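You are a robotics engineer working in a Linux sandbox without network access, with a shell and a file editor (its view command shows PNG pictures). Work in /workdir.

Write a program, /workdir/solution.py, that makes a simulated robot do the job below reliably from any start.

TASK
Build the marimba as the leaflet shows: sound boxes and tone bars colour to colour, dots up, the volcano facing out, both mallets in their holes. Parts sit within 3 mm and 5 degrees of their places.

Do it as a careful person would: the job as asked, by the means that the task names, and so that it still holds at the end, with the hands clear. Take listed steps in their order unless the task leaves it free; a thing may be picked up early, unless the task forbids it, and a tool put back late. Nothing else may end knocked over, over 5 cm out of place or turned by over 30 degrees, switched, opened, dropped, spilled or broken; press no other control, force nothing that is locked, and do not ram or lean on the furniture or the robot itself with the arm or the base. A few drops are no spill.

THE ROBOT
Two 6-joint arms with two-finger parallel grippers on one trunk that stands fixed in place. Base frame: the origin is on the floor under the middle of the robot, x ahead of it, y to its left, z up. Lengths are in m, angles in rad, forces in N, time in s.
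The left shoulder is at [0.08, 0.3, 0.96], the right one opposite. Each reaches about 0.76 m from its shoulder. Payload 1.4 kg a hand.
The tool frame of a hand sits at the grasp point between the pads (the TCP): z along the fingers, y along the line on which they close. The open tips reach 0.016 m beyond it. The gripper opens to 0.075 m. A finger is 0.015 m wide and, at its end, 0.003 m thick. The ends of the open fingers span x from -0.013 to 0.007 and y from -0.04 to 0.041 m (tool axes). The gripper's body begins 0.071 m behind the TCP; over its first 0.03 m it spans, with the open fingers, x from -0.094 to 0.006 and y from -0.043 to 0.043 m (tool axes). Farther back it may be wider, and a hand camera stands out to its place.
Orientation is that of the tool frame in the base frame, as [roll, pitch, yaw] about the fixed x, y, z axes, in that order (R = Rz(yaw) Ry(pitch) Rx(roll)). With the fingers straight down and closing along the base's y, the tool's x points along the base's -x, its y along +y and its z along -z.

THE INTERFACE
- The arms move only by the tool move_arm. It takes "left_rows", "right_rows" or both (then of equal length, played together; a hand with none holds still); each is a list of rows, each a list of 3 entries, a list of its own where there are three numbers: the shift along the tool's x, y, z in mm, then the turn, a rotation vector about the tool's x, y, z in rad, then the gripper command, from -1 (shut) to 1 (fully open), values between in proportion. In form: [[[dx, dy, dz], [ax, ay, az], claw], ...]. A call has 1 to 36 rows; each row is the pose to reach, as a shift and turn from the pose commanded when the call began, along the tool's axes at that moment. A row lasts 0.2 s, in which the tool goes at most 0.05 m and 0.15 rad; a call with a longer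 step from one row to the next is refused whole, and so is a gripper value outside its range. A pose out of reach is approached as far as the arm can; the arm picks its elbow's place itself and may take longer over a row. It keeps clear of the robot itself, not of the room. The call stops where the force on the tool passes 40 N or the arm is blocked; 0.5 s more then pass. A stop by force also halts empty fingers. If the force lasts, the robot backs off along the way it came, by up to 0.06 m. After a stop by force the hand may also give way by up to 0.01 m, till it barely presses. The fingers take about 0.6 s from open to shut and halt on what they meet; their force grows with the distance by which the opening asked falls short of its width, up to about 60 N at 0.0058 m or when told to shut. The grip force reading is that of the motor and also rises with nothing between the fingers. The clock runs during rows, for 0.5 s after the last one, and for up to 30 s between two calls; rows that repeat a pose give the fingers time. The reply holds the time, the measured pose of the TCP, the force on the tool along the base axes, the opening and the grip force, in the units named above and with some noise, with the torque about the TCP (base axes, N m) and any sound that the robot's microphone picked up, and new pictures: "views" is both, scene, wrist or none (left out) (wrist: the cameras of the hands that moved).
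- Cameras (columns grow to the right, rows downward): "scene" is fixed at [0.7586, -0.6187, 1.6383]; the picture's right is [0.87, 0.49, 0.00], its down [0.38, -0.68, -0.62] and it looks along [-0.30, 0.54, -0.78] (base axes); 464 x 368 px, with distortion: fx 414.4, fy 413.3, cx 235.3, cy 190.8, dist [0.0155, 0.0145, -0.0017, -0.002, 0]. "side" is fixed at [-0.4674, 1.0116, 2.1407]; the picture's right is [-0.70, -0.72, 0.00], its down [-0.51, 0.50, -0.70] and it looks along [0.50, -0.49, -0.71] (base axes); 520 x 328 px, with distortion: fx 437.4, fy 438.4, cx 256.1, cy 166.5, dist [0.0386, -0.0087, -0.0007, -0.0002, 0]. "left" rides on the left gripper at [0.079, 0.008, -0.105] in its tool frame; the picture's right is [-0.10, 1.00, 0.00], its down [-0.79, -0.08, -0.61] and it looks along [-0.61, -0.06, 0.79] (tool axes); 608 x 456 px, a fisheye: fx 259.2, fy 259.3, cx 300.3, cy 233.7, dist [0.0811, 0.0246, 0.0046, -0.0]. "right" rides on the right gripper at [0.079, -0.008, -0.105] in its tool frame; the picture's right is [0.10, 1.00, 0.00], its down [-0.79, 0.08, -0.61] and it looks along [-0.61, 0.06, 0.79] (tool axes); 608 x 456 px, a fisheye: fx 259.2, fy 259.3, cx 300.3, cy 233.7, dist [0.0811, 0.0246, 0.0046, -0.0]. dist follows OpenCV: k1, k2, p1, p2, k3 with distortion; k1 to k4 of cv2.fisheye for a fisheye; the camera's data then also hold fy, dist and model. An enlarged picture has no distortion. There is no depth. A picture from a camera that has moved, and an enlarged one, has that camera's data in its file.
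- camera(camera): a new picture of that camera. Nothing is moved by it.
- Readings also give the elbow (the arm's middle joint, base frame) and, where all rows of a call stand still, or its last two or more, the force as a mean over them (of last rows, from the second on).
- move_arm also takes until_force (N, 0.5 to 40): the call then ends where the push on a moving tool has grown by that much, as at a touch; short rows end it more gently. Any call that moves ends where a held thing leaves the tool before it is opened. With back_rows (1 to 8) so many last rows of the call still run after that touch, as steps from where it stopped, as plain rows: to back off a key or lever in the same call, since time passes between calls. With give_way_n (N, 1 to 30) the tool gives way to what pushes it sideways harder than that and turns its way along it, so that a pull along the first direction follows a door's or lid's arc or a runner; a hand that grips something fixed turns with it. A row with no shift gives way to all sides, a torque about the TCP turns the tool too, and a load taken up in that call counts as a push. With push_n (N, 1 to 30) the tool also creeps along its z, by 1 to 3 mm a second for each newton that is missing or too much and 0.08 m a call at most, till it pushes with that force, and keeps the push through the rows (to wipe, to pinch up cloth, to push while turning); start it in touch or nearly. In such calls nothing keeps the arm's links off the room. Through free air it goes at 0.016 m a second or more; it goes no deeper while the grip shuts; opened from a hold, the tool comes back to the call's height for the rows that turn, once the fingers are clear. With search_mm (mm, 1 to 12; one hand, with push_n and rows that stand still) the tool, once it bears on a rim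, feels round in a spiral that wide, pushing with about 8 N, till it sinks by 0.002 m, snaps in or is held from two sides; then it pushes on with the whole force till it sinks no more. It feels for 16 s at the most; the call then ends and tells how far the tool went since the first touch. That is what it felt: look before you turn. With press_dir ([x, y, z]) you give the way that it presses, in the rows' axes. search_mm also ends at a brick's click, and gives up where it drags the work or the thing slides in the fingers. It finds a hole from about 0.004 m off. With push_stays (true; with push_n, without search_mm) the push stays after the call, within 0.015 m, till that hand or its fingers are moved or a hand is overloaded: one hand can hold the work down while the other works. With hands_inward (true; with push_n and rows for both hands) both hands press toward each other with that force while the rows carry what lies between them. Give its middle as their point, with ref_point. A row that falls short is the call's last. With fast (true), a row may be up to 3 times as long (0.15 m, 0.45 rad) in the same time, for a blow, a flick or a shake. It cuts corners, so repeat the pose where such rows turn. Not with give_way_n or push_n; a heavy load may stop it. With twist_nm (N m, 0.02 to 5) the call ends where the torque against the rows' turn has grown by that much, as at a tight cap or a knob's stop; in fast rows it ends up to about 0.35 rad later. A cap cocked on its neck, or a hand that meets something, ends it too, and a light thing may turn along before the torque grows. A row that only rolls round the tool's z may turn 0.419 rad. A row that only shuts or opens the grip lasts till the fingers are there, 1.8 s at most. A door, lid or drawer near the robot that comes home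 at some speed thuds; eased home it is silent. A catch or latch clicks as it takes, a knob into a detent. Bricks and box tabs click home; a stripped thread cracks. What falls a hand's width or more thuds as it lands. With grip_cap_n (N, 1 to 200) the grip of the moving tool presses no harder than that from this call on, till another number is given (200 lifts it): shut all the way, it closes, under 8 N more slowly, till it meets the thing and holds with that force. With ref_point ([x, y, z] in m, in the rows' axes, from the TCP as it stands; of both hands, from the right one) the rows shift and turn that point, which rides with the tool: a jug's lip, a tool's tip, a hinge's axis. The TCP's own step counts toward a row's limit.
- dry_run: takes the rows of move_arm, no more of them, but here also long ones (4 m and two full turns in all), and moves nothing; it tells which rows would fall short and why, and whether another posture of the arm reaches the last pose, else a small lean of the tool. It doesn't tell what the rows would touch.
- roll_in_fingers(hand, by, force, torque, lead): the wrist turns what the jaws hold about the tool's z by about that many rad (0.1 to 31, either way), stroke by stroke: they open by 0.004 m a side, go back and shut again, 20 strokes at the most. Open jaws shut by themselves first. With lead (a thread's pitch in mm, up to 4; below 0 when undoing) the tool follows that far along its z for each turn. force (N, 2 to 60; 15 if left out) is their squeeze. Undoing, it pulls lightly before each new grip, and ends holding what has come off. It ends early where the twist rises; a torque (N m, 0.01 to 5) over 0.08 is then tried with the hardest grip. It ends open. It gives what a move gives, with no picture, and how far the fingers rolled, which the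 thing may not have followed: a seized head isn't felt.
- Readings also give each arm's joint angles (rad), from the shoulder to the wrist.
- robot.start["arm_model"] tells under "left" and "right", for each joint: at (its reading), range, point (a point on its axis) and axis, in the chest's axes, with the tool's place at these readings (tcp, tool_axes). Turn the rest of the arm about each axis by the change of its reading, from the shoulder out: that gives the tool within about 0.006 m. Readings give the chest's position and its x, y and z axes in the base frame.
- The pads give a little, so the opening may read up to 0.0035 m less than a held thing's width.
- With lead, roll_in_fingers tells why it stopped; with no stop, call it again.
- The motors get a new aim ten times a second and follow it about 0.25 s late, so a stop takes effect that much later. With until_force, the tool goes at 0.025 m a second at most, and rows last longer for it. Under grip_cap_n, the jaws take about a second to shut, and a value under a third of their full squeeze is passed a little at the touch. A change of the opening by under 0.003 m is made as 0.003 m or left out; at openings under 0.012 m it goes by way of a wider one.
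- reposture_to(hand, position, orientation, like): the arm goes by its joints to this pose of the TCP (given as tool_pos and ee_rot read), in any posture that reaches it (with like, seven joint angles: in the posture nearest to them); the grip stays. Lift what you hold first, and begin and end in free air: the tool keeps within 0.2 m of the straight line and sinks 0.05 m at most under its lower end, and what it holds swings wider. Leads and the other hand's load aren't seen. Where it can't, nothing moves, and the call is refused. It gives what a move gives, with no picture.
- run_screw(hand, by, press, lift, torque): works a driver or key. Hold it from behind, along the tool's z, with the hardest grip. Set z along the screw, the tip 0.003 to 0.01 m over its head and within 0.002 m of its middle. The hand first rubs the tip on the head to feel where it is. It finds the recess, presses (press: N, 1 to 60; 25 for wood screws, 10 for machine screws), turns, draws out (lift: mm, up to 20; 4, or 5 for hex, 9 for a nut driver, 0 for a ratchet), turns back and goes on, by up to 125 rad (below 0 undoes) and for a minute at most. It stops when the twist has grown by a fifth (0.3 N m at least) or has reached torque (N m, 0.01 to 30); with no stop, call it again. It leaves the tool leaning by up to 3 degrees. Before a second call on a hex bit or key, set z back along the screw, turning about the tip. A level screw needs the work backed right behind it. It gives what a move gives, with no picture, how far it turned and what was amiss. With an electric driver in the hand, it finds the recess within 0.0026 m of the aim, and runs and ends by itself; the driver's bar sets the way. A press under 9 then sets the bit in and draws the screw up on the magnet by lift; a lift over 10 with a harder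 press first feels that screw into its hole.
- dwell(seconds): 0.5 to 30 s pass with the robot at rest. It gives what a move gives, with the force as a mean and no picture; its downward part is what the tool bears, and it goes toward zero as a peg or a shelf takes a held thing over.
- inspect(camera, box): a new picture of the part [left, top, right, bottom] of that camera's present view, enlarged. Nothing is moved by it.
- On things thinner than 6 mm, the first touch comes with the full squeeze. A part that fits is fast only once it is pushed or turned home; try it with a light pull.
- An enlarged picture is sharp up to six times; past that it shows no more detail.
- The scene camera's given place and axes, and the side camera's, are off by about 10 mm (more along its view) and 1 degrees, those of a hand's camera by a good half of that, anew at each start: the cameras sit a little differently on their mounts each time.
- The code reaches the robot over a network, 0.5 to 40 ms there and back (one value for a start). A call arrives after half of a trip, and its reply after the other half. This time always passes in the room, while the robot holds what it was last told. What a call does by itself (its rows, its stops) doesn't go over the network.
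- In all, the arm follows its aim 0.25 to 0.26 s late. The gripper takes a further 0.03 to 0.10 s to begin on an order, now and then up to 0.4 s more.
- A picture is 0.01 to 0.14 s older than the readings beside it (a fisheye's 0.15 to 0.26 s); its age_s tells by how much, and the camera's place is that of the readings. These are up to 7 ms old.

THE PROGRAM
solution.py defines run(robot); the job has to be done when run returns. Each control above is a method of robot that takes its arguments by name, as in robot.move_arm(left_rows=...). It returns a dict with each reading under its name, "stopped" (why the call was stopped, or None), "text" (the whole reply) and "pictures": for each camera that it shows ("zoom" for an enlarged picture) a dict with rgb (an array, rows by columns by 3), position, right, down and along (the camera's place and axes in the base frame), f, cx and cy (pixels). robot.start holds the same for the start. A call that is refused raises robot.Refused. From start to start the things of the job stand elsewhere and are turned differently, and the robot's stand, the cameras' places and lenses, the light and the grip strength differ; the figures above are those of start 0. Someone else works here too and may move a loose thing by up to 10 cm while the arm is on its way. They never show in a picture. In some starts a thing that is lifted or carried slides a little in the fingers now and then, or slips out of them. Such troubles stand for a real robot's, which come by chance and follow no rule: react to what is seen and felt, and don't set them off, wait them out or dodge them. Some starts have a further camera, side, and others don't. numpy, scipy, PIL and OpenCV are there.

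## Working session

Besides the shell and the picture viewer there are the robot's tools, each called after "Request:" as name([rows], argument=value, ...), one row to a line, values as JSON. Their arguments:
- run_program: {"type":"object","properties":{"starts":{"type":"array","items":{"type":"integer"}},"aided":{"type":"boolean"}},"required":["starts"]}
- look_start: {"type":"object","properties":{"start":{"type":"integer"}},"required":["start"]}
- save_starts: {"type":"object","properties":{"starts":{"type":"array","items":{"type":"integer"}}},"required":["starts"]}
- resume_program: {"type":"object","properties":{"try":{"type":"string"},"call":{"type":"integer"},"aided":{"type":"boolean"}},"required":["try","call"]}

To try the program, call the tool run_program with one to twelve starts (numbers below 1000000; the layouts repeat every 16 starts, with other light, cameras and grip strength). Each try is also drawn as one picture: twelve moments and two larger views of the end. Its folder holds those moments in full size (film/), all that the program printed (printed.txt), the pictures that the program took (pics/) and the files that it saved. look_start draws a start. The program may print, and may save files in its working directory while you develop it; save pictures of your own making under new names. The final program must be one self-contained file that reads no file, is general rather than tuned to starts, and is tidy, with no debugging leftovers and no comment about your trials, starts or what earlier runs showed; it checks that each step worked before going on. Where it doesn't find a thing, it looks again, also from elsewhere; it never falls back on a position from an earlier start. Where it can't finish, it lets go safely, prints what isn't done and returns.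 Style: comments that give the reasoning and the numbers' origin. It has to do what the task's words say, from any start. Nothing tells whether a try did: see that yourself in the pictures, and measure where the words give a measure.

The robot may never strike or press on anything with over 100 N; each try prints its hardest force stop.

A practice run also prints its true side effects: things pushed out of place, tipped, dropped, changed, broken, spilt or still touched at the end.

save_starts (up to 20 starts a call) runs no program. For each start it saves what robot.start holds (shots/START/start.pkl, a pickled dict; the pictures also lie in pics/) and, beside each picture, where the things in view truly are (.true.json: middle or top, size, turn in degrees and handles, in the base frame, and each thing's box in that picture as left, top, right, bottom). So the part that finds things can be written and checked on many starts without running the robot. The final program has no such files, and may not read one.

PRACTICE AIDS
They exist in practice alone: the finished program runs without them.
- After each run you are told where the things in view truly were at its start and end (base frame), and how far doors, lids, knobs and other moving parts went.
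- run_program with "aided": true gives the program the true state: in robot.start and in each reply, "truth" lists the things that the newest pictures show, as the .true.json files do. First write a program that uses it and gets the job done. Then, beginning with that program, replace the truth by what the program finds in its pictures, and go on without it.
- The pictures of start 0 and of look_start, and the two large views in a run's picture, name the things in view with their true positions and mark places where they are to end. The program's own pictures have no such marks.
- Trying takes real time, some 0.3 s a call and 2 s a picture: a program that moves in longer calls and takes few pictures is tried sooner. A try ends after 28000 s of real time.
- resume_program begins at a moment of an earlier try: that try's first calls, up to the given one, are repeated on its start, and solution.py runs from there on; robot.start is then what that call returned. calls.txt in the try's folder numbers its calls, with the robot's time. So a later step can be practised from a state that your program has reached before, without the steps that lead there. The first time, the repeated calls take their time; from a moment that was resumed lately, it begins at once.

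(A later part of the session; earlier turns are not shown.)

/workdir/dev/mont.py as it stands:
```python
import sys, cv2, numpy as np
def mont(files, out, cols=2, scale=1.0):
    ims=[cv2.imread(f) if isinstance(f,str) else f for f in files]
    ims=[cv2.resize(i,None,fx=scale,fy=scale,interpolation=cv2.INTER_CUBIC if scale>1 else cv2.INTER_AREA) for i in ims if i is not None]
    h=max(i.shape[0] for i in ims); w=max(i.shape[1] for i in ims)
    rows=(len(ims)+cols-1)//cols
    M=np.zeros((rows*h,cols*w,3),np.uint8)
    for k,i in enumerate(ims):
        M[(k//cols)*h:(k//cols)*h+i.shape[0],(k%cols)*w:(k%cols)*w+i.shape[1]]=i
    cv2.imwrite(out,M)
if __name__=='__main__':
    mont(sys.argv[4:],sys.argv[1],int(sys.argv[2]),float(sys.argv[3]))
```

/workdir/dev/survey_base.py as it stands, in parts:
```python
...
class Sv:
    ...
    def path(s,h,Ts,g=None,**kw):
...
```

```bash
cd /workdir; sed -n 1,175p src/d_fit.py; cat runs/025_start111/pics/628_zoom.json
```

```text
# ======================================================================================
# Pictures, and fitting shapes to the edges in them
# ======================================================================================

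# Shadows and gloss change lightness far more than hue, so lightness counts less in an edge.
LAB_WEIGHTS = np.array([0.6, 1.0, 1.0], np.float32)


def to_lab(rgb):
    return cv2.cvtColor(np.asarray(rgb, np.float32) / 255, cv2.COLOR_RGB2Lab) * LAB_WEIGHTS


def round_off(rgb):
    """How the cameras bend bright values toward white."""
    return rgb * 1.03 / (1 + (rgb / 255) ** 3.6) ** (1 / 3.6)


PAINT_LAB = to_lab(round_off(np.array([list(PAINTS.values())])))[0]


def colour_codes(rgb):
    """A cell number for each colour: fine in hue and saturation, coarse in lightness."""
    red, green, blue = np.moveaxis(np.asarray(rgb, np.float32), -1, 0)
    total = red + green + blue + 30
    cells = [(red - green) / total * 56 + 24, (green - blue) / total * 56 + 30, np.log(total / 30) * 4.9]
    return np.ravel_multi_index([cell.astype(int) for cell in cells], CODE_CELLS, "clip").astype(np.uint16)


def colour_odds():
    """For each colour code and paint, the log of how much likelier the colour is on that paint than
    on any. Paints are tried under many lights: dim light is warm, having bounced off wood, and
    gloss adds white. A twentieth of all pixels are taken to show something else altogether."""
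    rng, count = np.random.default_rng(0), 60000
    dimming = rng.normal(-0.05, 0.17, (count, 1)) + rng.exponential(0.45, (count, 1)) * (rng.random((count, 1)) < 0.64)
    warmth = np.maximum(dimming, 0) * rng.random((count, 1)) + rng.normal(0, 0.04, (count, 1))
    light = np.exp(-dimming - warmth * [-0.17, 0.19, 0.8] + rng.normal(0, 0.012, (count, 3)))
    gloss = rng.exponential(np.where(rng.random((count, 1)) < 0.34, 47, 5))
    vividness, noise = rng.normal(1, 0.055, (count, 1)), rng.normal(0, 1.2, (count, 3)) - rng.exponential(6, (count, 1))
    shares = []
    for paint in PAINTS.values():
        rgb = round_off(np.hypot(paint * light, gloss * np.exp(-dimming / 2)))
        rgb = rgb * vividness + rgb.mean(1, keepdims=True) * (1 - vividness) + noise
        cells = np.bincount(colour_codes(np.maximum(rgb, 0)), minlength=np.prod(CODE_CELLS)).reshape(CODE_CELLS)
        shares.append(gaussian_filter(cells / count, 0.6).ravel())
    shares = np.transpose(shares)
    odds = np.log(0.95 * shares / (shares.mean(1, keepdims=True) + 2e-6) + 0.05)
    odds[:, PAINT["unknown"]] = 0.5
    return odds.astype(np.float32)


CODE_CELLS = (64, 56, 17)
ODDS = colour_odds()


class View:
    """An enlarged (so undistorted) picture with its camera's pose T: x right, y down, z along."""

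    CELL = 4        # pixels to a cell of the chart

    def __init__(self, picture, camera="", postures=None, gains=(1, 1, 1)):
        self.raw, self.f, self.camera, self.postures = picture["rgb"], picture["f"], camera, postures
        self.centre = np.array([picture["cx"], picture["cy"]], float)
        self.size = np.array(self.raw.shape[1::-1])
        self.T, self.layers = camera_pose(picture), {}
        self.riders, self.others = [], []           # the robot's links: those that carry the camera, and the rest
        self.balance(gains)

    def balance(self, gains):
        rgb = cv2.GaussianBlur(np.minimum(self.raw * np.float32(gains), 255), (0, 0), 0.7)
        self.lab, self.codes = to_lab(rgb), colour_codes(rgb)

    @property
    def eye(self):
        return self.T[:3, 3]

    def project(self, points):
        """Pixels and depths of points in the base frame."""
        local = (points - self.eye) @ self.T[:3, :3]
        return local[..., :2] / np.maximum(local[..., 2:], 1e-3) * self.f + self.centre, local[..., 2]

    def rays(self, pixels):
        flat = (pixels - self.centre) / self.f
        return unit(np.concatenate([flat, np.ones_like(flat[..., :1])], -1)) @ self.T[:3, :3].T

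    def holds(self, pixels, border=3):
        return ((pixels > border) & (pixels < self.size - 1 - border)).all(-1)

    def slope(self, level):
        """Colour gradients of the picture at 1 / 2**level of its size."""
        small = self.lab
        for _ in range(level):
            small = cv2.pyrDown(small)
        return [cv2.Sobel(small, -1, dx, 1 - dx, scale=1 / 8) for dx in (1, 0)]

    def chart(self, scene):
        """The distance and the paint that a scene puts in each cell of the picture."""
        columns, rows = (np.arange(0, side, self.CELL) + (self.CELL - 1) / 2 for side in self.size)
        depth, paint = np.full((len(rows), len(columns)), 9.0), np.full((len(rows), len(columns)), PAINT["unknown"])
        for thing in scene + self.riders + self.others:
            seen_as = inv(self.T) @ thing.T
            if thing not in self.layers or np.abs(self.layers[thing][0] - seen_as).max() > 0.002:
                outline, ahead = self.project(carry(thing.T, thing.shape.hull))
                low, high = (outline.min(0), outline.max(0)) if ahead.min() > 0.01 else ((0, 0), self.size * (ahead.max() > 0))
                window = tuple(slice(*np.searchsorted(axis, (low[k], high[k]))) for k, axis in ((1, rows), (0, columns)))
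                pixels = np.stack(np.meshgrid(columns[window[1]], rows[window[0]]), -1)
                far, _, colour, _ = trace(self.eye, self.rays(pixels.reshape(-1, 2)), [thing])
                self.layers[thing] = seen_as, window, far.astype(np.float32), colour.astype(np.uint8)
            _, window, far, colour = self.layers[thing]
            nearer = far.reshape(depth[window].shape) < depth[window]
            depth[window][nearer], paint[window][nearer] = far[nearer.ravel()], colour[nearer.ravel()]
        return depth, paint


def camera_pose(picture):
    axes = np.array([picture["right"], picture["down"], picture["along"]]).T
    return pose(rexp(rlog(axes)), picture["position"])


def lookup(image, pixels, smooth=True):
    """Values of an image at an array (n, m, 2) of pixels."""
    return cv2.remap(image, np.ascontiguousarray(pixels, np.float32), None,
                     cv2.INTER_LINEAR if smooth else cv2.INTER_NEAREST, borderMode=cv2.BORDER_REPLICATE)


class Edges:
    """The points on the edges of `sought` that a view should show, with the colour step expected across each;
    it is `plain` if it is faint or unknown. `scene` is everything that can hide them or lie behind them."""

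    def __init__(self, view, sought, scene, spacing=4.0, most=900):
        self.view, scene = view, scene + view.riders + view.others
        found = [self.candidates(thing, scene.index(thing), spacing, most) for thing in sought]
        points, ways, owner, index = (np.concatenate(column) for column in zip(*found))
        pixels, depth = view.project(points)
        tangent = unit(view.project(points + 0.1 * MM * ways)[0] - pixels)
        across = tangent[:, ::-1] * [-1, 1]
        # A ray a little to each side tells whether the edge is in sight and what it divides.
        sides = [trace(view.eye, view.rays(pixels + step * across), scene) for step in (-0.9, 0.9)]
        (d0, o0, p0, n0), (d1, o1, p1, n1) = sides
        distance = norm(points - view.eye)
        slack = 1 * MM + 5 * distance / view.f
        jump = np.abs(d0 - d1) > 2 * slack
        keep = ((np.abs(np.minimum(d0, d1) - distance) < slack) & ((o0 == owner) | (o1 == owner))
                & ((p0 != p1) | jump | ((n0 * n1).sum(1) < 0.8)))
        step = PAINT_LAB[p1] - PAINT_LAB[p0]
        known = (p0 != PAINT["unknown"]) & (p1 != PAINT["unknown"])
        self.faint, self.plain = ((norm(step) < 12) & known)[keep], ((norm(step) < 12) | ~known)[keep]
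        self.points, self.pixels, self.across = points[keep], pixels[keep], across[keep]
        self.depth, self.owner, self.index = depth[keep], owner[keep], index[keep]
        self.step, self.scene = unit(step[keep]).astype(np.float32), scene

    def candidates(self, thing, owner, spacing, most):
        shape, view = thing.shape, self.view
        sight = spot(inv(thing.T), view.eye) - shape.edge_points
        facing = np.einsum("nfc,nc->nf", shape.edge_faces, sight) > 0
        shown = np.where(shape.edge_soft, facing[:, 0] != facing[:, 1], facing.any(1))
        points = carry(thing.T, shape.edge_points)
        pixels, depth = view.project(points)
        length = EDGE_STEP * view.f / np.maximum(depth, 0.01) * norm(np.cross(shape.edge_ways, unit(sight)))
        rank = np.arange(len(points)) / max(len(points), 1) * spacing / np.maximum(length, 1e-6)
        index = np.nonzero(shown & (rank < 1) & (depth > 0.03) & view.holds(pixels))[0]
        index = index[np.argsort(rank[index])[:most]]
        return points[index], shape.edge_ways[index] @ thing.T[:3, :3].T, np.full(len(index), owner), index

    def __len__(self):
        return len(self.points)

    def motion(self, freedoms):
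        """Pixels moved by each point for a unit of each freedom: (n, 2, 6 * len(freedoms))."""
        view = self.view
        flat = (self.pixels - view.centre) / view.f
        axes = view.T[:3, :3].T
        pull = (axes[:2] - flat[:, :, None] * axes[2]) * (view.f / self.depth)[:, None, None]
        columns = []
        for freedom in freedoms:
            moves = np.array([thing in freedom.members for thing in self.scene], float)[self.owner]
{"position": [0.3322, -0.0959, 0.8743], "right": [0.8331, -0.4801, 0.2748], "down": [-0.3903, -0.1583, 0.907], "along": [-0.3919, -0.8628, -0.3192], "f": 310.6, "cx": 304.4, "cy": 408.3, "age_s": 0.208}
```

```bash
cd /workdir; sed -n 175,306p src/d_fit.py; cat src/f_find.py
```

```text
            moves = np.array([thing in freedom.members for thing in self.scene], float)[self.owner]
            moves -= view in freedom.members
            twist = np.concatenate([pull, np.cross((self.points - freedom.centre)[:, None], pull)], 2)
            columns.append(moves[:, None, None] * twist @ freedom.basis)
        return np.concatenate(columns, 2)

    def strength(self, slope, chosen=slice(None)):
        """The part of colour slopes (n, m, 3) across the edges that is of the expected kind."""
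        size = np.sqrt(np.einsum("nmc,nmc->nm", slope, slope)) + 1e-3
        along = np.maximum(np.einsum("nmc,nc->nm", slope, self.step[chosen]), 0)
        return np.where(self.plain[chosen, None], 0.6 * size, along * along / size)

    def seek(self, reach):
        """The peaks of strength within `reach` pixels: offsets (n, m) and heights from 0 to 1."""
        steps = np.arange(-reach - 2, reach + 3.0)
        line = self.pixels[:, None] + steps[:, None] * self.across[:, None]
        beside = self.across[:, None, ::-1] * [-1.2, 1.2]
        colours = sum(lookup(self.view.lab, line + k * beside) for k in (-1, 0, 1)) / 3
        strength = self.strength((colours[:, 2:] - colours[:, :-2]) / 2)
        before, middle, after = strength[:, :-2], strength[:, 1:-1], strength[:, 2:]
        peak = (middle > before) & (middle >= after) & (middle > 0.8)
        offsets = steps[2:-2] + (before - after) / np.minimum(2 * (before + after - 2 * middle), -1e-6) * peak
        return offsets, peak * middle / (middle + 3)

    def agreement(self):
        """For each point, from 0 to 1, how surely the picture has its edge just there."""
        if not len(self):
            return np.zeros(0)
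        offsets, heights = self.seek(3)
        width = np.maximum(1.3, 0.6 * MM * self.view.f / self.depth)[:, None]
        return (np.minimum(2 * heights, 1) * np.exp(-0.5 * (offsets / width) ** 2)).max(1)


class Freedom:
    """Things and views that may move together, by about `shifts` and `turns` along the axes of `pivot`."""

    def __init__(self, members, pivot, shifts=0, turns=0):
        self.members = list(members) + [link for member in members for link in getattr(member, "riders", [])]
        self.centre, self.moved = pivot[:3, 3].copy(), np.zeros(6)
        self.basis = np.zeros((6, 6))
        self.basis[:3, :3], self.basis[3:, 3:] = pivot[:3, :3] * shifts, pivot[:3, :3] * turns

    def move(self, amount):
        twist = self.basis @ amount
        change = shift(self.centre + twist[:3]) @ pose(rexp(twist[3:])) @ shift(-self.centre)
        for member in self.members:
            member.T = change @ member.T
        self.centre, self.moved = self.centre + twist[:3], self.moved + amount


def apply_moves(freedoms, amounts):
    for freedom, amount in zip(freedoms, amounts.reshape(-1, 6)):
        freedom.move(amount)


def fit_roughly(views, sought, scene, freedoms, tries=500, rounds=7):
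    """Cross-entropy search through the freedoms' range, on ever finer copies of the pictures."""
    sets = []
    for view in views:
        edges = Edges(view, sought, scene, spacing=5, most=2400 // len(sought) + 100)
        chosen = np.lexsort((np.random.default_rng(0).random(len(edges)), edges.plain))[:max(400 // len(views), 150)]
        if len(chosen) > 5:
            sets.append((edges, chosen, edges.motion(freedoms)[chosen].astype(np.float32)))
    if not sets:
        return
    rng = np.random.default_rng(1)
    moved = np.concatenate([freedom.moved for freedom in freedoms])
    mean, spread = np.zeros(len(moved)), np.eye(len(moved)) * 1.3
    for _ in range(rounds):
        trials = mean + rng.standard_normal((tries, len(mean))) @ spread.T
        trials[0] = mean
        score, count, finest = 0, 0, True
        for edges, chosen, motion in sets:
            scatter = np.sqrt(((motion @ spread) ** 2).sum((1, 2)).mean())
            level = int(np.clip(np.log2(scatter / 2.5 + 1e-6), 0, 3))
            finest &= scatter < 2
            pixels = edges.pixels[chosen, None] + np.swapaxes(motion @ trials.T.astype(np.float32), 1, 2)
            across = edges.across[chosen].astype(np.float32)
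            slope = sum(lookup(image, pixels / 2 ** level, False) * across[:, k, None, None]
                        for k, image in enumerate(edges.view.slope(level)))
            strength = edges.strength(slope, chosen)
            score, count = score + (strength / (strength + 3)).sum(0), count + len(chosen)
        best = trials[np.argsort(0.002 * ((trials + moved) ** 2).sum(1) - score / count)[:tries // 12]]
        mean = best.mean(0)
        spread = np.linalg.cholesky(np.cov(best.T) + 0.15 * spread @ spread.T + 1e-9 * np.eye(len(mean)))
        if finest:
            break
    apply_moves(freedoms, mean)


def fit_finely(views, sought, scene, freedoms, reaches=(6, 3), most=700):
    """Robust least squares on the nearest fitting edges. Gives the covariance of the freedoms."""
    size = 6 * len(freedoms)
    information = np.eye(size)
    for reach in reaches:
        sets = [edges for edges in (Edges(view, sought, scene, most=most) for view in views) if len(edges)]
        if not sets:
            break
        slope = np.vstack([np.einsum("nc,nck->nk", e.across, e.motion(freedoms)) for e in sets])
        offsets, heights = (np.vstack(column) for column in zip(*[e.seek(reach) for e in sets]))
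        # Neighbouring points err alike, so each counts as a reading good to 2 px or 1 mm.
        trust = np.concatenate([np.where(e.plain, 0.6, 1) / (4 + (MM * e.view.f / e.depth) ** 2 / 2) for e in sets])
        moved, amounts = np.concatenate([freedom.moved for freedom in freedoms]), np.zeros(size)
        for width in np.geomspace(reach / 1.5, max(reach / 4, 0.9), 6):
            misses = offsets - (slope @ amounts)[:, None]
            weights = heights * np.exp(-0.5 * (misses / width) ** 2)
            pick = np.arange(len(misses)), weights.argmax(1)
            weighted = slope * (weights[pick] * trust)[:, None]
            information = weighted.T @ slope + np.eye(size)
            amounts = np.linalg.solve(information, weighted.T @ offsets[pick] - moved)
        apply_moves(freedoms, amounts)
    return np.linalg.inv(information)


def fit(views, sought, scene, freedoms):
    fit_roughly(views, sought, scene, freedoms)
    return fit_finely(views, sought, scene, freedoms)


def matches(views, things, scene):
    """For each thing, how well its clear edges agree with the pictures (0 to 1), and how many are in sight."""
    sums = np.zeros((len(things), 2))
    for edges in (Edges(view, things, scene) for view in views):
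        agreement = edges.agreement()
        for k, thing in enumerate(things):
            own = (edges.owner == edges.scene.index(thing)) & ~edges.faint
            sums[k] += agreement[own].sum(), own.sum()
    return [(total / (count + 3), count) for total, count in sums]


def match(views, thing, scene):
    return matches(views, [thing], scene)[0]
# ======================================================================================
# Finding things: poses are tried out against the colours of many pictures at once
# ======================================================================================

class Evidence:
    """What some views show that a scene doesn't account for."""

    def __init__(self, views, scene):
        self.charts = [(view, *view.chart(scene)) for view in views]

    def near(self, point, most):
        """Keep the views that show that place best."""
        def worth(chart):
            points = point + grid(*[(-0.025, 0, 0.025)] * 3)
            return self.read(chart, points.T, 0)[0].size / max(norm(chart[0].eye - point) / chart[0].f, 0.0007) ** 0.5

        chosen = Evidence([], [])
        chosen.charts = sorted(self.charts, key=worth, reverse=True)[:most]
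        return chosen

    @staticmethod
    def read(chart, points, paints, normals=None, rivals=()):
        """For those of the points (3, n) that are in sight: their index, the gain in log odds if they had
        these paints rather than the scene's or a rival one, and how squarely and closely they are seen."""
        view, depth, expected = chart
        sight = points - view.eye[:, None].astype(np.float32)
        x, y, z = view.T[:3, :3].T.astype(np.float32) @ sight
        scale = view.f / np.maximum(z, 1e-3)
        u, v = x * scale + np.float32(view.centre[0] + 0.5), y * scale + np.float32(view.centre[1] + 0.5)
        facing = np.ones_like(z) if normals is None else -(normals * sight).sum(0)
        index = np.nonzero((z > 0.03) & (u > 0) & (u < view.size[0]) & (v > 0) & (v < view.size[1]) & (facing > 0))[0]
        u, v, far = u[index].astype(int), v[index].astype(int), np.sqrt(x[index] ** 2 + y[index] ** 2 + z[index] ** 2)
        cell = v // view.CELL * depth.shape[1] + u // view.CELL
        # Where rivals are named, only the known counts as a background: the room may have any colour.
        clear = (far < depth.ravel()[cell] + 0.004) & (depth.ravel()[cell] < (5 if rivals else 10))
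        index, far, codes = index[clear], far[clear], view.codes[v[clear], u[clear]]
        gain = (ODDS[codes, paints if np.isscalar(paints) else paints[index]]
                - np.max([ODDS[codes, other] for other in (expected.ravel()[cell[clear]], *rivals)], 0))
        return index, gain, facing[index] / far * np.minimum(1, (0.0012 * view.f / far) ** 2)

    def score(self, shape, T, count=150):
        """For poses (n, 4, 4): the gain summed over the surface in sight, and that surface (cm2)."""
        skin, R = shape.skin[:count], T[:, :3, :3].astype(np.float32)
        points = np.moveaxis(R @ skin.T.astype(np.float32) + T[:, :3, 3:].astype(np.float32), 1, 0).reshape(3, -1)
        normals = np.moveaxis(R @ shape.skin_normals[:count].T.astype(np.float32), 1, 0).reshape(3, -1)
        paints, total, seen = np.tile(shape.skin_paints[:count], len(T)), 0, 0
        for chart in self.charts:
            index, gain, weight = self.read(chart, points, paints, normals)
            total = total + np.bincount(index // len(skin), gain * weight, len(T))
            seen = seen + np.bincount(index // len(skin), weight, len(T))
        return np.array([total, seen]) * shape.area * 1e4 / len(skin)

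    def lead(self, thing, paint):
        """By how much a note's colour fits a thing's patches of it better than the table, wood or another note's."""
        if paint >= len(COLOURS):
            return 1.0
        patch = thing.shape.skin_paints == paint
        points = carry(thing.T, thing.shape.skin[patch]).T
        normals = thing.T[:3, :3] @ thing.shape.skin_normals[patch].T
        rivals = [paint, PAINT["table"], PAINT["wood"]] + list(range(len(COLOURS)))
        sums = np.array([[(gain @ weight, weight.sum()) for _, gain, weight in
                          (self.read(chart, points, rival, normals) for chart in self.charts)] for rival in rivals]).sum(1)
        return (sums[0, 0] - sums[np.not_equal(rivals, paint), 0].max()) / (sums[0, 1] + 1)

    def spots(self, paint, points, count):
        """The points that look most like a paint from all sides, at least 35 mm apart."""
        heat, found, columns = np.zeros(len(points)), [], np.ascontiguousarray(points.T, np.float32)
        for chart in self.charts:
            index, gain, _ = self.read(chart, columns, paint, rivals=(PAINT["unknown"], PAINT["wood"]))
            heat[index] += np.where(gain > 0, gain, 0.6 * gain)
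        while len(found) < count and heat.max() > 0:
            found.append(points[heat.argmax()])
            heat[norm(points - found[-1]) < 0.035] = 0
        return found

    def climb(self, shape, T, shifts, turns, count=150, rounds=6, tries=120):
        """Cross-entropy search for a better pose, never sunk into the table."""
        rng, spread = np.random.default_rng(0), np.concatenate([np.broadcast_to(shifts, 3), np.broadcast_to(turns, 3)])
        for _ in range(rounds):
            twists = rng.standard_normal((tries, 6)) * spread * (np.arange(tries) > 0)[:, None]
            middle = spot(T, shape.middle)
            trials = pose(rexp(twists[:, 3:]), middle + twists[:, :3]) @ shift(-middle) @ T
            if spread[2]:
                trials[:, 2, 3] += np.maximum(TABLE_TOP - carry(trials, shape.hull)[..., 2].min(1), 0)
            order = np.argsort(-self.score(shape, trials, count)[0])
            T, spread = trials[order[0]], 0.3 * spread + 0.55 * np.sqrt((twists[order[:tries // 8]] ** 2).mean(0))
        return T


def flat_poses(xs, ys, yaws):
    x, y, yaw = grid(xs, ys, yaws).T
    return pose(rz(yaw), np.c_[x, y, np.full(len(x), TABLE_TOP)])


def sliding(things, shifts, turn):
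    """The freedom of things that lie on the table."""
    return Freedom(things, shift(things[0].centre), (shifts, shifts, 0), (0, 0, turn))


def distinct(poses, scores, count, shape, apart):
    """The best poses whose points lie, on average, at least `apart` from those of a better one."""
    chosen, points, scores = [], carry(poses, shape.skin[:12]), np.array(scores, float)
    while len(chosen) < count and np.isfinite(scores.max()):
        best = scores.argmax()
        chosen.append(poses[best])
        scores[norm(points - points[best]).mean(1) < apart] = -np.inf
    return chosen


def flat_guesses(evidence, shape, poses, count, step):
    """The best few of many poses on the table, each improved."""
    scores = np.concatenate([evidence.score(shape, part, 80)[0] for part in np.array_split(poses, len(poses) // 1500 + 1)])
    return [evidence.climb(shape, T, (step, step, 0), (0, 0, step / shape.radius), 400, tries=40)
            for T in distinct(poses, scores, count, shape, 3 * step)]


def loose_guesses(evidence, shape, paint, places, count=3):
    """Likely poses of a small part that has a patch of this paint, in any attitude. Most parts
    lie on the table or stand upright, so most of the poses tried do."""
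    rng, guesses = np.random.default_rng(0), []
    marks = shape.skin[shape.skin_paints == paint]
    sides = np.array([np.eye(3), np.eye(3), rx(np.pi), rx(np.pi / 2), rx(-np.pi / 2), ry(np.pi / 2), ry(-np.pi / 2)])
    for place in evidence.spots(paint, places, count):
        local = evidence.near(place, 7)
        level = rz(rng.uniform(0, 2 * np.pi, 1100)) @ sides[rng.integers(len(sides), size=1100)]
        R = np.concatenate([level, Rotation.random(900, rng).as_matrix()])
        poses = pose(R, place - np.einsum("nij,nj->ni", R, marks[rng.integers(len(marks), size=len(R))]))
        height = carry(poses, shape.hull)[..., 2].min(1) - TABLE_TOP
        poses[:, 2, 3] -= height * ((height < 0) | (np.arange(len(R)) < len(level)) & (height < 0.012))
        scores = local.score(shape, poses, 60)[0] - 1e6 * (height < -0.012)
        guesses += [(score, local, T) for T in distinct(poses, scores, 4, shape, 0.015)
                    for score in local.score(shape, T[None])[0]]
    guesses.sort(key=lambda guess: -guess[0])
    return [local.climb(shape, T, 0.005, 0.15) for _, local, T in guesses[:2 * count]]


def lain_down(thing):
    """If a thing is close to lying on a side of its hull, on the table, that very pose."""
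    shape, R = thing.shape, thing.T[:3, :3]
    down = R @ shape.sides[(shape.sides @ R[2]).argmin()]
    T = shift(thing.centre) @ pose(rexp(np.cross(down, -UP))) @ shift(-thing.centre) @ thing.T
    T[2, 3] += TABLE_TOP - carry(T, shape.hull)[:, 2].min()
    return T if down[2] < -0.95 and norm(carry(T, shape.hull) - carry(thing.T, shape.hull)).max() < 0.007 else None


def polish(thing, views, scene, flat=False):
    """Fit a thing's edges in the views that show it best. Lying flat is far likelier than nearly so."""
    scene = [other for other in scene if other is not thing] + [thing]
    sized = [(len(Edges(view, [thing], scene, spacing=12)), k) for k, view in enumerate(views)
             if view.holds(view.project(thing.centre)[0], -thing.shape.radius * view.f / 0.2)]
    views = [views[k] for size, k in sorted(sized, reverse=True)[:6] if size > 4]
    if not views:
        return 0.0
    turn, tilted = 0.003 / thing.shape.radius, (-1, None)
    if not flat:
        fit(views, [thing], scene, [Freedom([thing], shift(thing.centre), 0.003, 1.5 * turn)])
        tilted, level = (match(views, thing, scene)[0], thing.T), lain_down(thing)
        if level is None:
            return tilted[0]
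        thing.T = level
    fit(views, [thing], scene, [sliding([thing], 0.004 if flat else 0.002, turn)])
    agreement = match(views, thing, scene)[0]
    if agreement < tilted[0] - 0.12:
        agreement, thing.T = tilted
    return agreement


def could_rest(thing, scene):
    """Whether a part is sunk into nothing, and touches something on all sides of its middle or near that."""
    points = carry(thing.T, thing.shape.skin[:1200])
    depth = np.max([np.minimum(other.shape.depth_inside(carry(inv(other.T), points)), 0 if other.shape is TABLE else 1)
                    for other in scene if other is not thing], 0)
    feet = (points[depth > -5 * MM] - thing.centre) @ rz(np.arange(12) * 30 * DEG)[:, :, 0].T
    return (depth > 3 * MM).mean() < 0.03 and len(feet) > 0 and feet.max(0).min() > -0.4 * thing.shape.radius


def turn_to_picture(panel, views, scene):
    """The panel's outline is the same in four attitudes, so the volcano has to tell them apart. Green where an attitude
    has the volcano is a vote for it; green beside it and bare wood on it are votes against. One square view is
    worth about 1, and stray votes stay under 0.1. Gives the turn to a clearly better attitude, or None."""
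    turns, votes = [np.eye(4), HALF_TURN, pose(rx(np.pi)), pose(ry(np.pi))], np.array([0.15, 0.04, 0, 0])
    evidence, face = Evidence(views, [thing for thing in scene if thing is not panel]), PANEL.skin_normals[:, 1] < -0.9
    volcano, paints = PANEL.skin_paints[face] == PAINT["pine"], np.array(["robot", "dark", "table", "pine", "cream", "wood"])
    for (k, T), chart in itertools.product(enumerate(panel.T @ turns), evidence.charts):
        points, normals = carry(T, PANEL.skin[face]).T, T[:3, :3] @ PANEL.skin_normals[face].T
        index, gains, weights = zip(*(evidence.read(chart, points, PAINT[paint], normals) for paint in paints))
        seen, on = paints[np.argmax(gains, 0)], volcano[index[0]]
        votes[k] += ((seen == "pine") * (2 * on - 1) - np.isin(seen, ["cream", "wood"]) * on) @ weights[0] / volcano.sum()
    TRACE('votes', np.round(votes, 2).tolist())
    return turns[votes.argmax()] if votes.argmax() else None


def quarter_rolled(thing):
    T = thing.T @ pose(rz(np.pi / 2))
    return shift((carry(thing.T, thing.shape.hull)[:, 2].min() - carry(T, thing.shape.hull)[:, 2].min()) * UP) @ T


def choose(thing, guesses, views, evidence, scene, flat=False):
    """Move a thing to the guess that fits best in colours and edges; gives its mean gain and its match.
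    A box is nearly square, so it is also tried on its other side."""
    def tried(T):
        thing.T = T
        edges = polish(thing, views, scene, flat)
        total, seen = evidence.score(thing.shape, thing.T[None], 600)[:, 0]
        return total * (edges + 0.2) ** np.sign(total), total / (seen + 5), edges, thing.T

    if not guesses:
        return 0, 0
    scores = evidence.score(thing.shape, np.array(guesses), 400)[0]
    good = scores >= scores.max() - 0.4 * abs(scores.max())
    best = max(map(tried, distinct(np.array(guesses)[good], scores[good], 4, thing.shape, 0.004)), key=lambda result: result[0])
    if thing.shape in BOXES and not flat:
        thing.T = best[3]
        best = max(best, tried(evidence.climb(thing.shape, quarter_rolled(thing), 0.003, 0.04, rounds=3)),
                   key=lambda result: result[0])
    _, gain, edges, thing.T = best
    return gain, edges
```

```bash
cd /workdir; export OMP_NUM_THREADS=1; F=$(ls runs/025_start111/pics/*.png | awk -F'[/_]' '{n=$5+0; if (n>=225 && n<=330) print}'); for f in $F; do basename $f _zoom.png| tr '\n' ' '; done; python - <<'E'
import sys,glob,cv2,os
sys.path.insert(0,'dev')
from mont import mont
fs=[f for f in sorted(glob.glob('runs/025_start111/pics/*.png')) if 245<=int(os.path.basename(f).split('_')[0])<=330]
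ims=[]
for f in fs[:42]:
    i=cv2.imread(f);i=cv2.resize(i,(280,int(280*i.shape[0]/i.shape[1])),interpolation=cv2.INTER_AREA);cv2.putText(i,os.path.basename(f)[:3],(3,20),0,.7,(0,255,255),2);ims.append(i)
mont(ims,'v/m.png',7,1)
E
```

```text
227 229 236 240 243 245 253 255 257 258 259 263 264 265 274 275 276 279 280 281 283 284 290 293 295 297 298 299 300 301 302 303 304 305 306 307 308 311 313 315 317 319 321 323 325 327 330 
```

View /workdir/v/m.png

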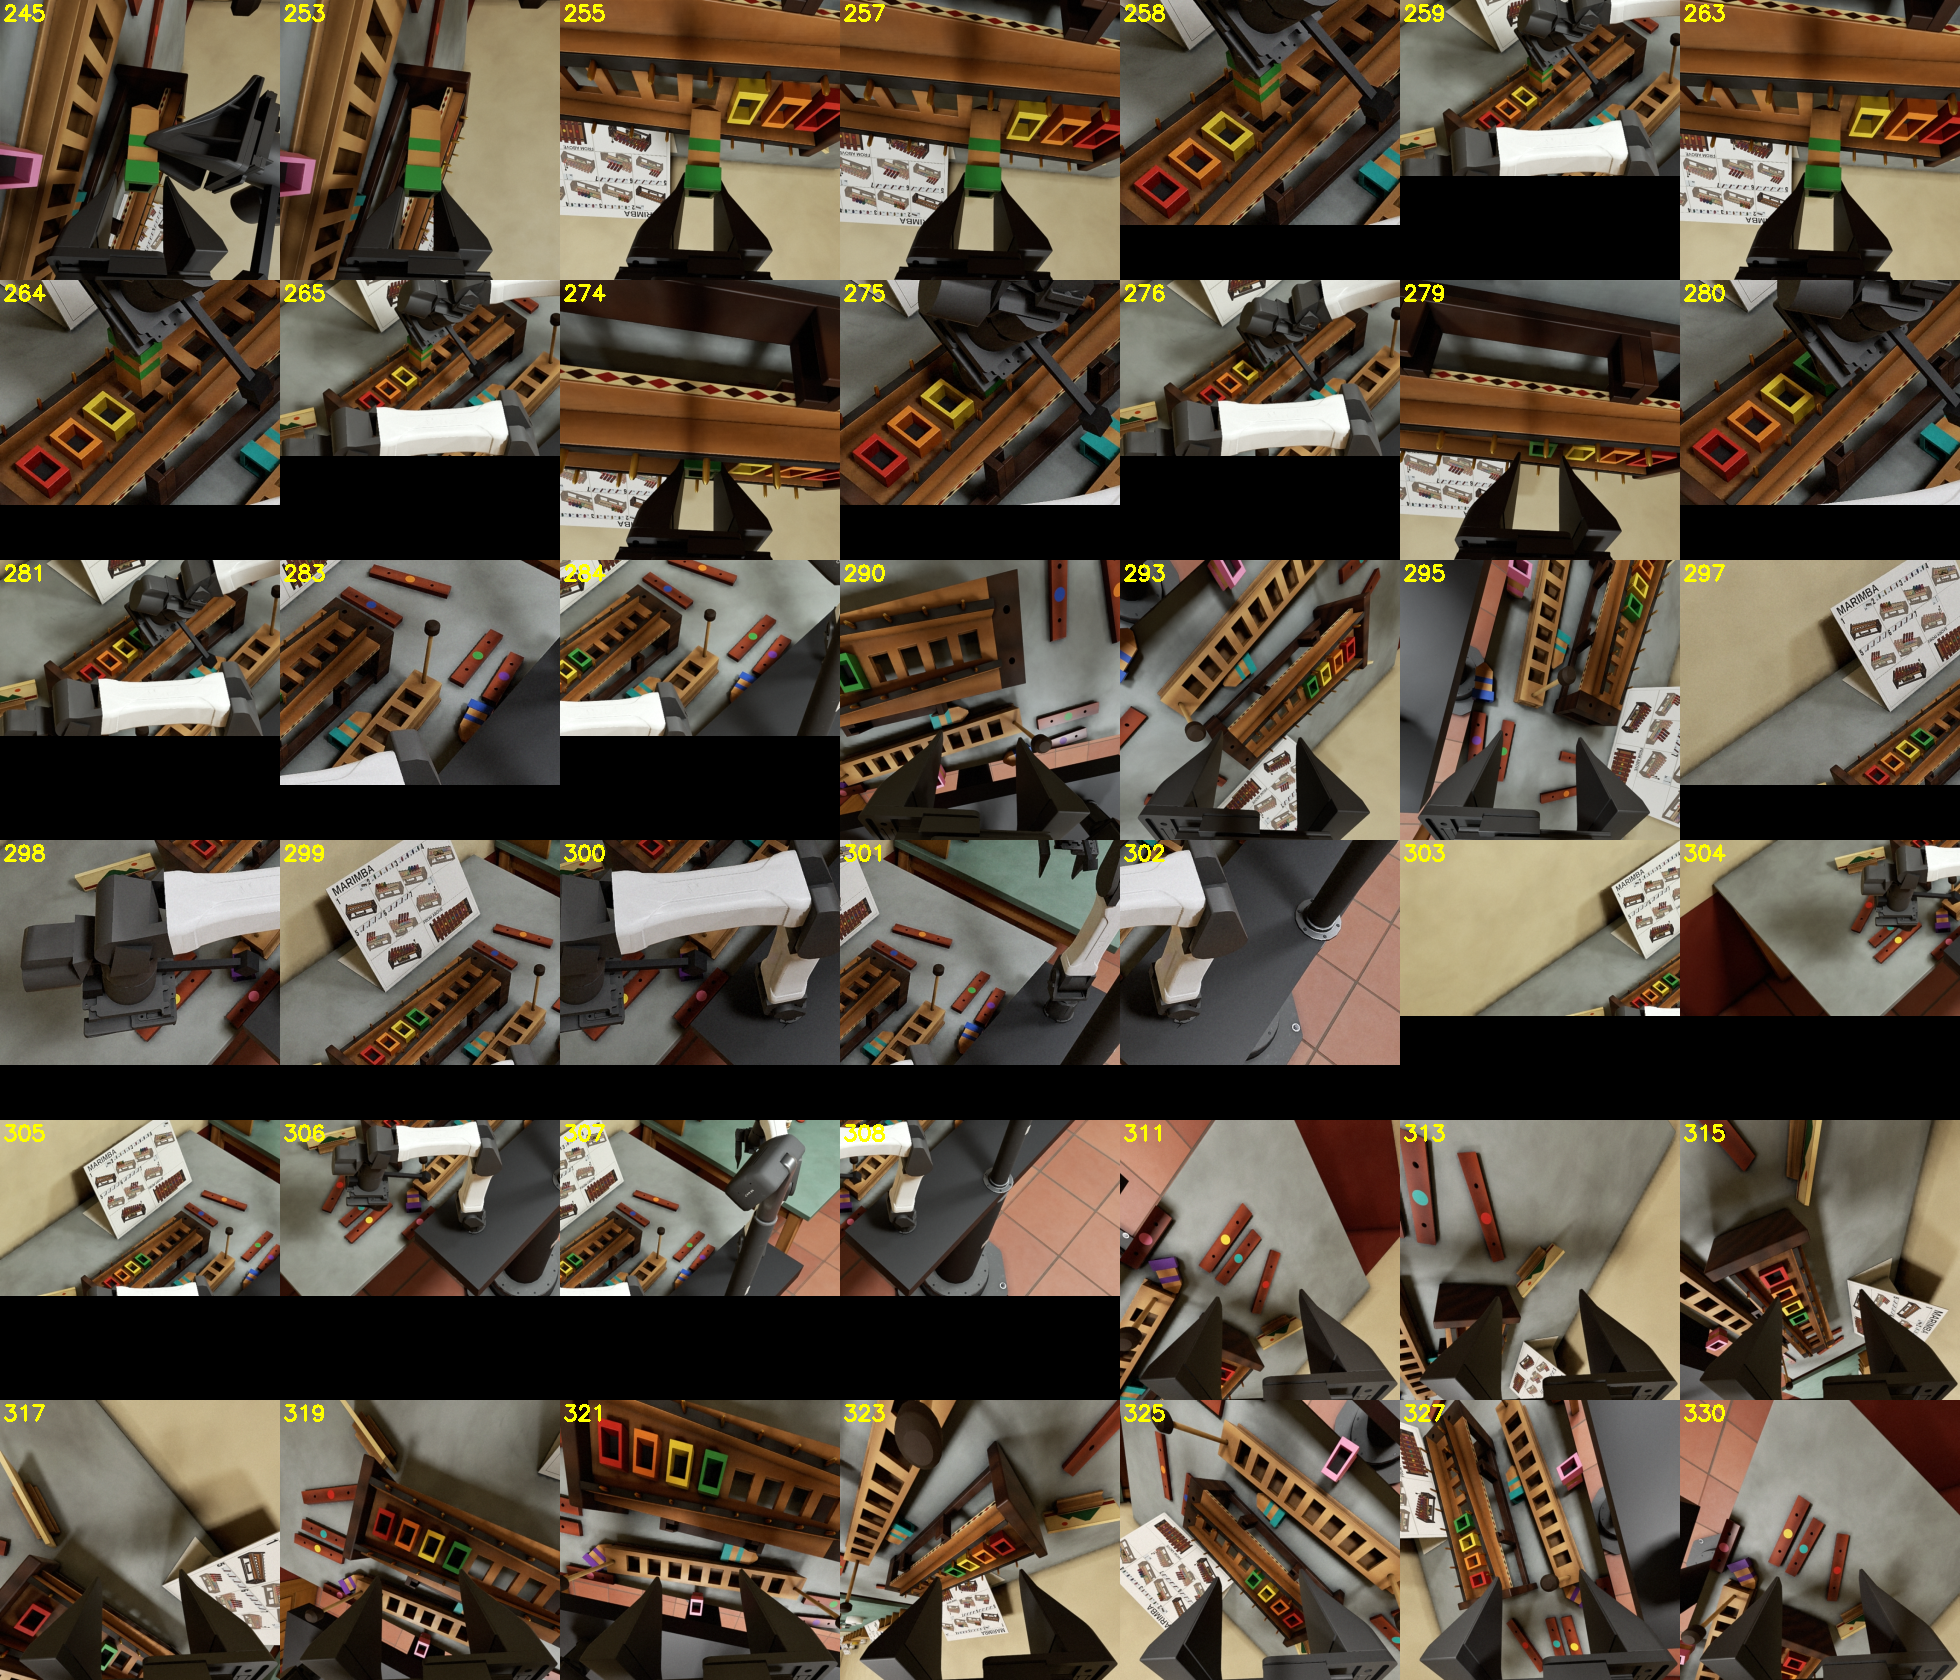

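```bash
cd /workdir; export OMP_NUM_THREADS=1; P=runs/025_start111/pics; ls $P | grep png | head -16 | tr '\n' ' '; python dev/mont.py v/m.png 3 1.2 $P/008_zoom.png $P/010_zoom.png $P/014_zoom.png  $P/299_zoom.png $P/301_zoom.png $P/305_zoom.png
```

```text
000_left.png 000_right.png 000_scene.png 000_side.png 006_zoom.png 007_zoom.png 008_zoom.png 009_zoom.png 010_zoom.png 011_zoom.png 012_zoom.png 013_zoom.png 014_zoom.png 015_zoom.png 016_zoom.png 017_zoom.png 
```

View /workdir/v/m.png

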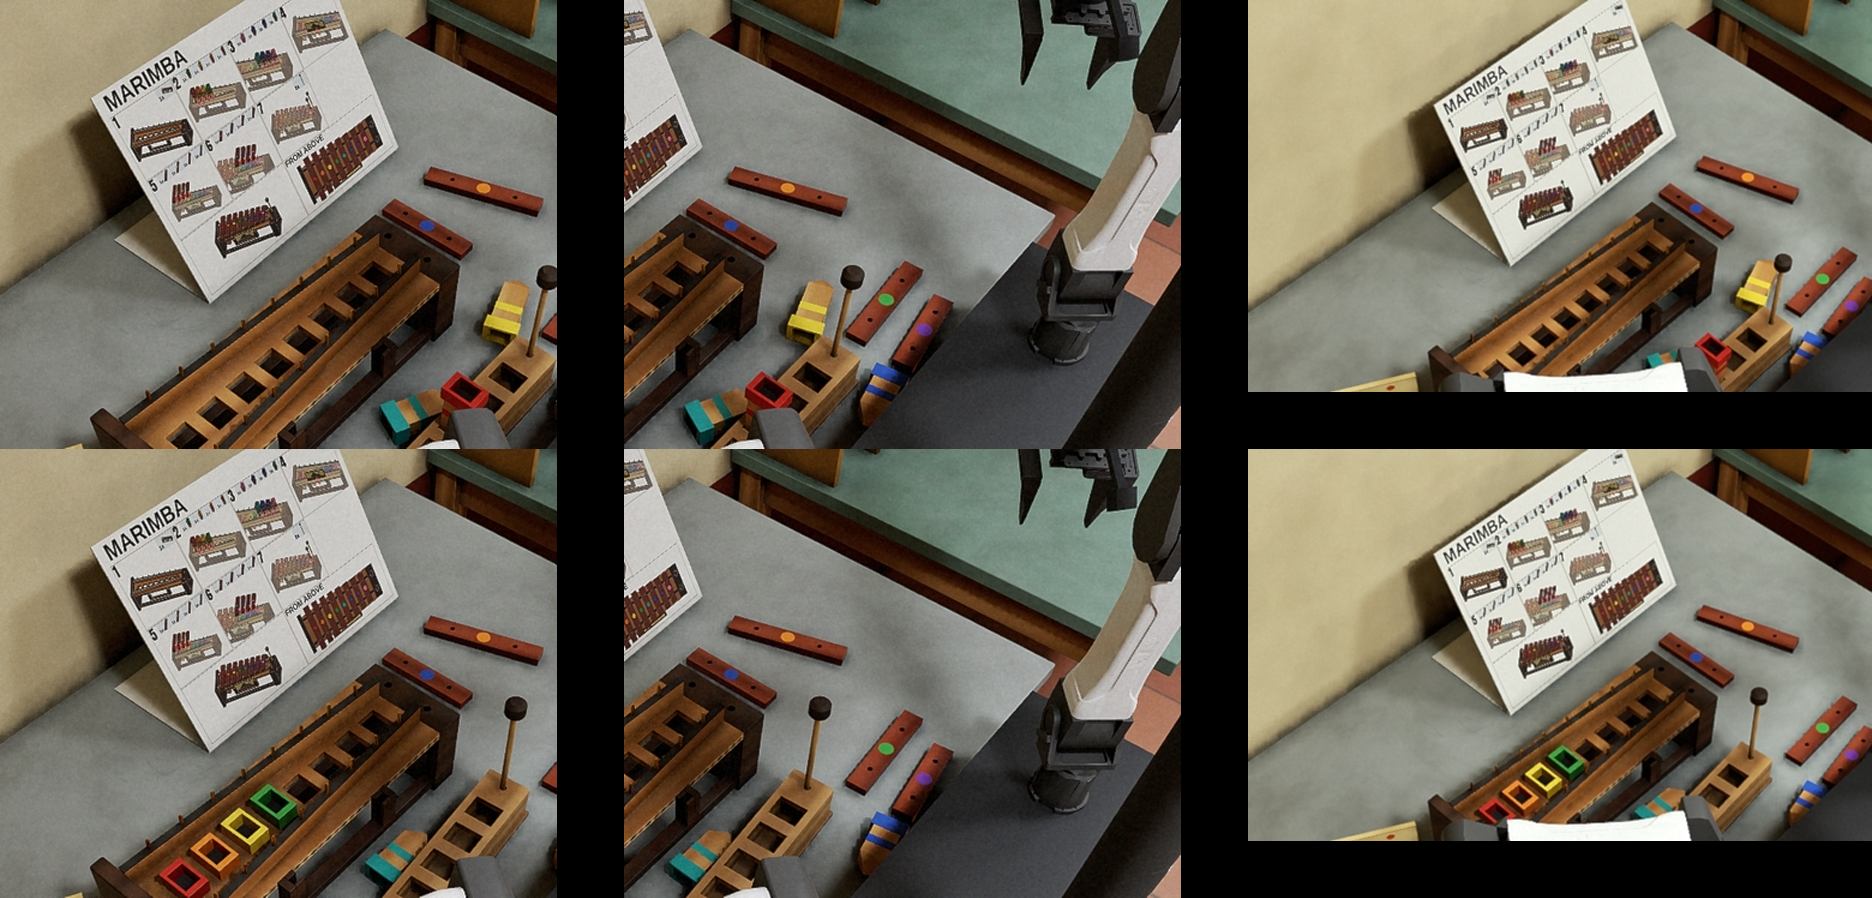

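```bash
cd /workdir; export OMP_NUM_THREADS=1; echo rack; cat runs/02[123]_start*/log.txt | grep "doubt rack" | awk '{split($6,a,"/"); print a[1],a[2],$8}' | sort -n | awk '{printf "%s/%s c%s | ",$1,$2,$3} NR==110{exit}'; echo; cat runs/02[123]_start*/log.txt | grep -c "doubt rack"; cat runs/02[123]_start*/log.txt | grep -c " look "; echo frame;  cat runs/02[123]_start*/log.txt | grep "doubt frame" | awk '{split($6,a,"/"); print a[1]+0.12*$8,a[1],a[2],$8}' | sort -n | awk '{printf "%.2f=%s/%s c%s | ",$1,$2,$3,$4} NR==40{exit}'; echo; grep -h "reviewed" runs/02[123]_start*/log.txt | cut -d']' -f2- | sort | uniq -c | sort -rn | head -50
```

```text
rack
0.02/53 c2.47 | 0.06/50 c3.02 | 0.06/53 c2.27 | 0.07/51 c3.47 | 0.07/59 c2.69 | 0.08/51 c3.06 | 0.08/53 c2.36 | 0.08/55 c2.51 | 0.09/51 c2.97 | 0.10/53 c3.21 | 0.10/55 c2.66 | 0.10/60 c2.69 | 0.12/51 c2.91 | 0.12/59 c3.10 | 0.12/60 c3.00 | 0.12/70 c2.95 | 0.13/60 c2.92 | 0.13/73 c3.34 | 0.13/97 c3.24 | 0.14/68 c3.16 | 0.14/74 c3.14 | 0.15/51 c1.85 | 0.15/53 c2.55 | 0.15/61 c3.62 | 0.16/54 c3.34 | 0.16/67 c3.49 | 0.16/81 c2.58 | 0.17/171 c3.85 | 0.17/75 c2.92 | 0.17/85 c2.91 | 0.18/73 c2.96 | 0.18/88 c2.20 | 0.19/53 c2.01 | 0.19/60 c2.93 | 0.20/100 c3.24 | 0.20/114 c2.80 | 0.20/85 c3.48 | 0.21/113 c2.68 | 0.21/162 c3.31 | 0.21/50 c2.83 | 0.21/50 c4.24 | 0.21/51 c2.31 | 0.21/56 c3.06 | 0.21/57 c2.86 | 0.21/66 c2.67 | 0.22/53 c2.17 | 0.22/53 c2.92 | 0.22/54 c3.13 | 0.22/82 c3.47 | 0.22/83 c3.54 | 0.23/107 c3.56 | 0.23/115 c3.34 | 0.23/54 c2.13 | 0.23/56 c2.83 | 0.23/73 c3.24 | 0.23/76 c2.88 | 0.24/102 c3.27 | 0.24/107 c2.37 | 0.24/167 c3.34 | 0.24/172 c3.04 | 0.24/57 c3.00 | 0.24/60 c2.59 | 0.24/69 c2.09 | 0.25/55 c2.97 | 0.25/59 c2.94 | 0.25/75 c2.18 | 0.25/84 c2.59 | 0.25/93 c1.73 | 0.26/118 c2.71 | 0.26/55 c3.35 | 0.26/62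 c2.67 | 0.26/64 c2.48 | 0.26/84 c3.24 | 0.26/88 c3.42 | 0.26/92 c3.44 | 0.26/98 c3.41 | 0.26/99 c3.73 | 0.27/105 c3.42 | 0.27/108 c3.42 | 0.27/111 c2.66 | 0.27/53 c2.09 | 0.27/74 c3.58 | 0.27/78 c2.97 | 0.27/80 c2.91 | 0.27/81 c3.72 | 0.27/89 c3.68 | 0.27/99 c3.49 | 0.28/101 c4.19 | 0.28/108 c3.10 | 0.28/346 c3.58 | 0.28/52 c2.12 | 0.28/54 c2.42 | 0.28/55 c2.99 | 0.28/69 c2.71 | 0.28/83 c3.65 | 0.29/100 c3.34 | 0.29/102 c3.62 | 0.29/107 c3.63 | 0.29/117 c2.79 | 0.29/125 c2.70 | 0.29/138 c3.08 | 0.29/179 c2.38 | 0.29/52 c3.16 | 0.29/74 c3.83 | 0.29/75 c2.72 | 0.29/75 c2.82 | 0.29/79 c3.58 | 0.29/87 c3.61 | 0.29/93 c3.64 | 0.30/102 c3.61 | 
1006
6053
frame
0.00=0.00/51 c0.00 | 0.07=0.07/53 c0.00 | 0.10=0.07/1086 c0.27 | 0.11=0.16/210 c-0.43 | 0.16=0.03/294 c1.10 | 0.24=0.11/158 c1.06 | 0.25=0.05/306 c1.65 | 0.25=0.08/238 c1.43 | 0.25=0.00/50 c2.10 | 0.26=0.10/188 c1.34 | 0.27=0.08/122 c1.55 | 0.28=0.15/160 c1.06 | 0.31=0.35/125 c-0.37 | 0.31=0.13/114 c1.47 | 0.32=0.14/312 c1.49 | 0.33=0.18/91 c1.29 | 0.34=0.20/109 c1.14 | 0.34=0.04/73 c2.48 | 0.35=0.03/54 c2.65 | 0.36=0.20/878 c1.31 | 0.37=0.12/49 c2.05 | 0.37=0.11/278 c2.15 | 0.37=0.43/78 c-0.48 | 0.38=0.14/104 c2.02 | 0.38=0.14/311 c2.03 | 0.38=0.22/110 c1.37 | 0.39=0.26/105 c1.09 | 0.39=0.09/352 c2.53 | 0.40=0.21/915 c1.55 | 0.40=0.26/96 c1.15 | 0.40=0.21/911 c1.57 | 0.40=0.22/866 c1.50 | 0.41=0.22/914 c1.56 | 0.41=0.25/864 c1.31 | 0.41=0.41/89 c0.00 | 0.41=0.12/371 c2.44 | 0.41=0.18/116 c1.95 | 0.41=0.26/876 c1.29 | 0.42=0.08/149 c2.80 | 0.42=0.23/922 c1.58 | 
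      9  reviewed ['yellow box'] near missing []
      8  reviewed ['pink bar'] everywhere missing ['pink bar']
      8  reviewed ['frame'] near missing []
      7  reviewed ['teal box'] near missing []
      7  reviewed ['first mallet'] near missing []
      6  reviewed ['red box'] near missing []
      6  reviewed ['pink box'] near missing []
      5  reviewed ['second mallet'] near missing []
      5  reviewed ['panel'] near missing []
      4  reviewed ['yellow bar'] near missing []
      4  reviewed ['purple box'] near missing []
      4  reviewed ['orange bar'] near missing []
      4  reviewed ['blue box'] near missing []
      4  reviewed ['blue bar'] near missing []
      3  reviewed ['teal bar'] near missing []
      3  reviewed ['second mallet'] everywhere missing []
      3  reviewed ['red bar'] near missing []
      2  reviewed ['second mallet'] near missing ['second mallet']
      2  reviewed ['purple box', 'pink box'] near missing []
      2  reviewed ['purple bar'] near missing []
      2  reviewed ['orange box'] near missing []
      2  reviewed ['green box'] near missing []
      1  reviewed ['teal box', 'yellow box'] near missing []
      1  reviewed ['teal bar', 'red bar'] near missing []
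      1  reviewed ['pink bar'] near missing ['pink bar']
      1  reviewed ['green box', 'blue box', 'pink box', 'orange box', 'green bar', 'purple bar', 'yellow bar', 'first mallet', 'second mallet'] everywhere missing ['green box', 'blue box', 'pink box', 'orange box', 'purple bar', 'yellow bar', 'first mallet', 'second mallet']
      1  reviewed ['green bar'] near missing []
      1  reviewed ['first mallet'] near missing ['first mallet']
      1  reviewed ['first mallet'] everywhere missing []
      1  reviewed ['blue bar', 'orange bar'] near missing []
```

```bash
cd /workdir; export OMP_NUM_THREADS=1; python - <<'E'
import sys,glob,cv2,os
sys.path.insert(0,'dev')
from mont import mont
ims=[]
for s,lo,hi in ((111,150,245),):
  fs=[f for f in sorted(glob.glob(f'runs/025_start{s}/pics/*.png')) if lo<=int(os.path.basename(f).split('_')[0])<=hi]
  for f in fs[-42:]:
    i=cv2.imread(f);i=cv2.resize(i,(270,int(270*i.shape[0]/i.shape[1])),interpolation=cv2.INTER_AREA);cv2.putText(i,os.path.basename(f)[:3],(3,20),0,.7,(0,255,255),2);ims.append(i)
mont(ims,'v/m.png',7,1)
ims=[]
for s in (113,114):
  fs=sorted(glob.glob(f'runs/025_start{s}/pics/*.png'),key=lambda f:int(os.path.basename(f).split('_')[0]))
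  for f in fs[-14:]:
    i=cv2.imread(f);i=cv2.resize(i,(270,int(270*i.shape[0]/i.shape[1])),interpolation=cv2.INTER_AREA);cv2.putText(i,os.path.basename(f).split('_')[0],(3,20),0,.7,(0,255,255),2);ims.append(i)
mont(ims,'v/m2.png',7,1)
E
```

```text
(no output)
```

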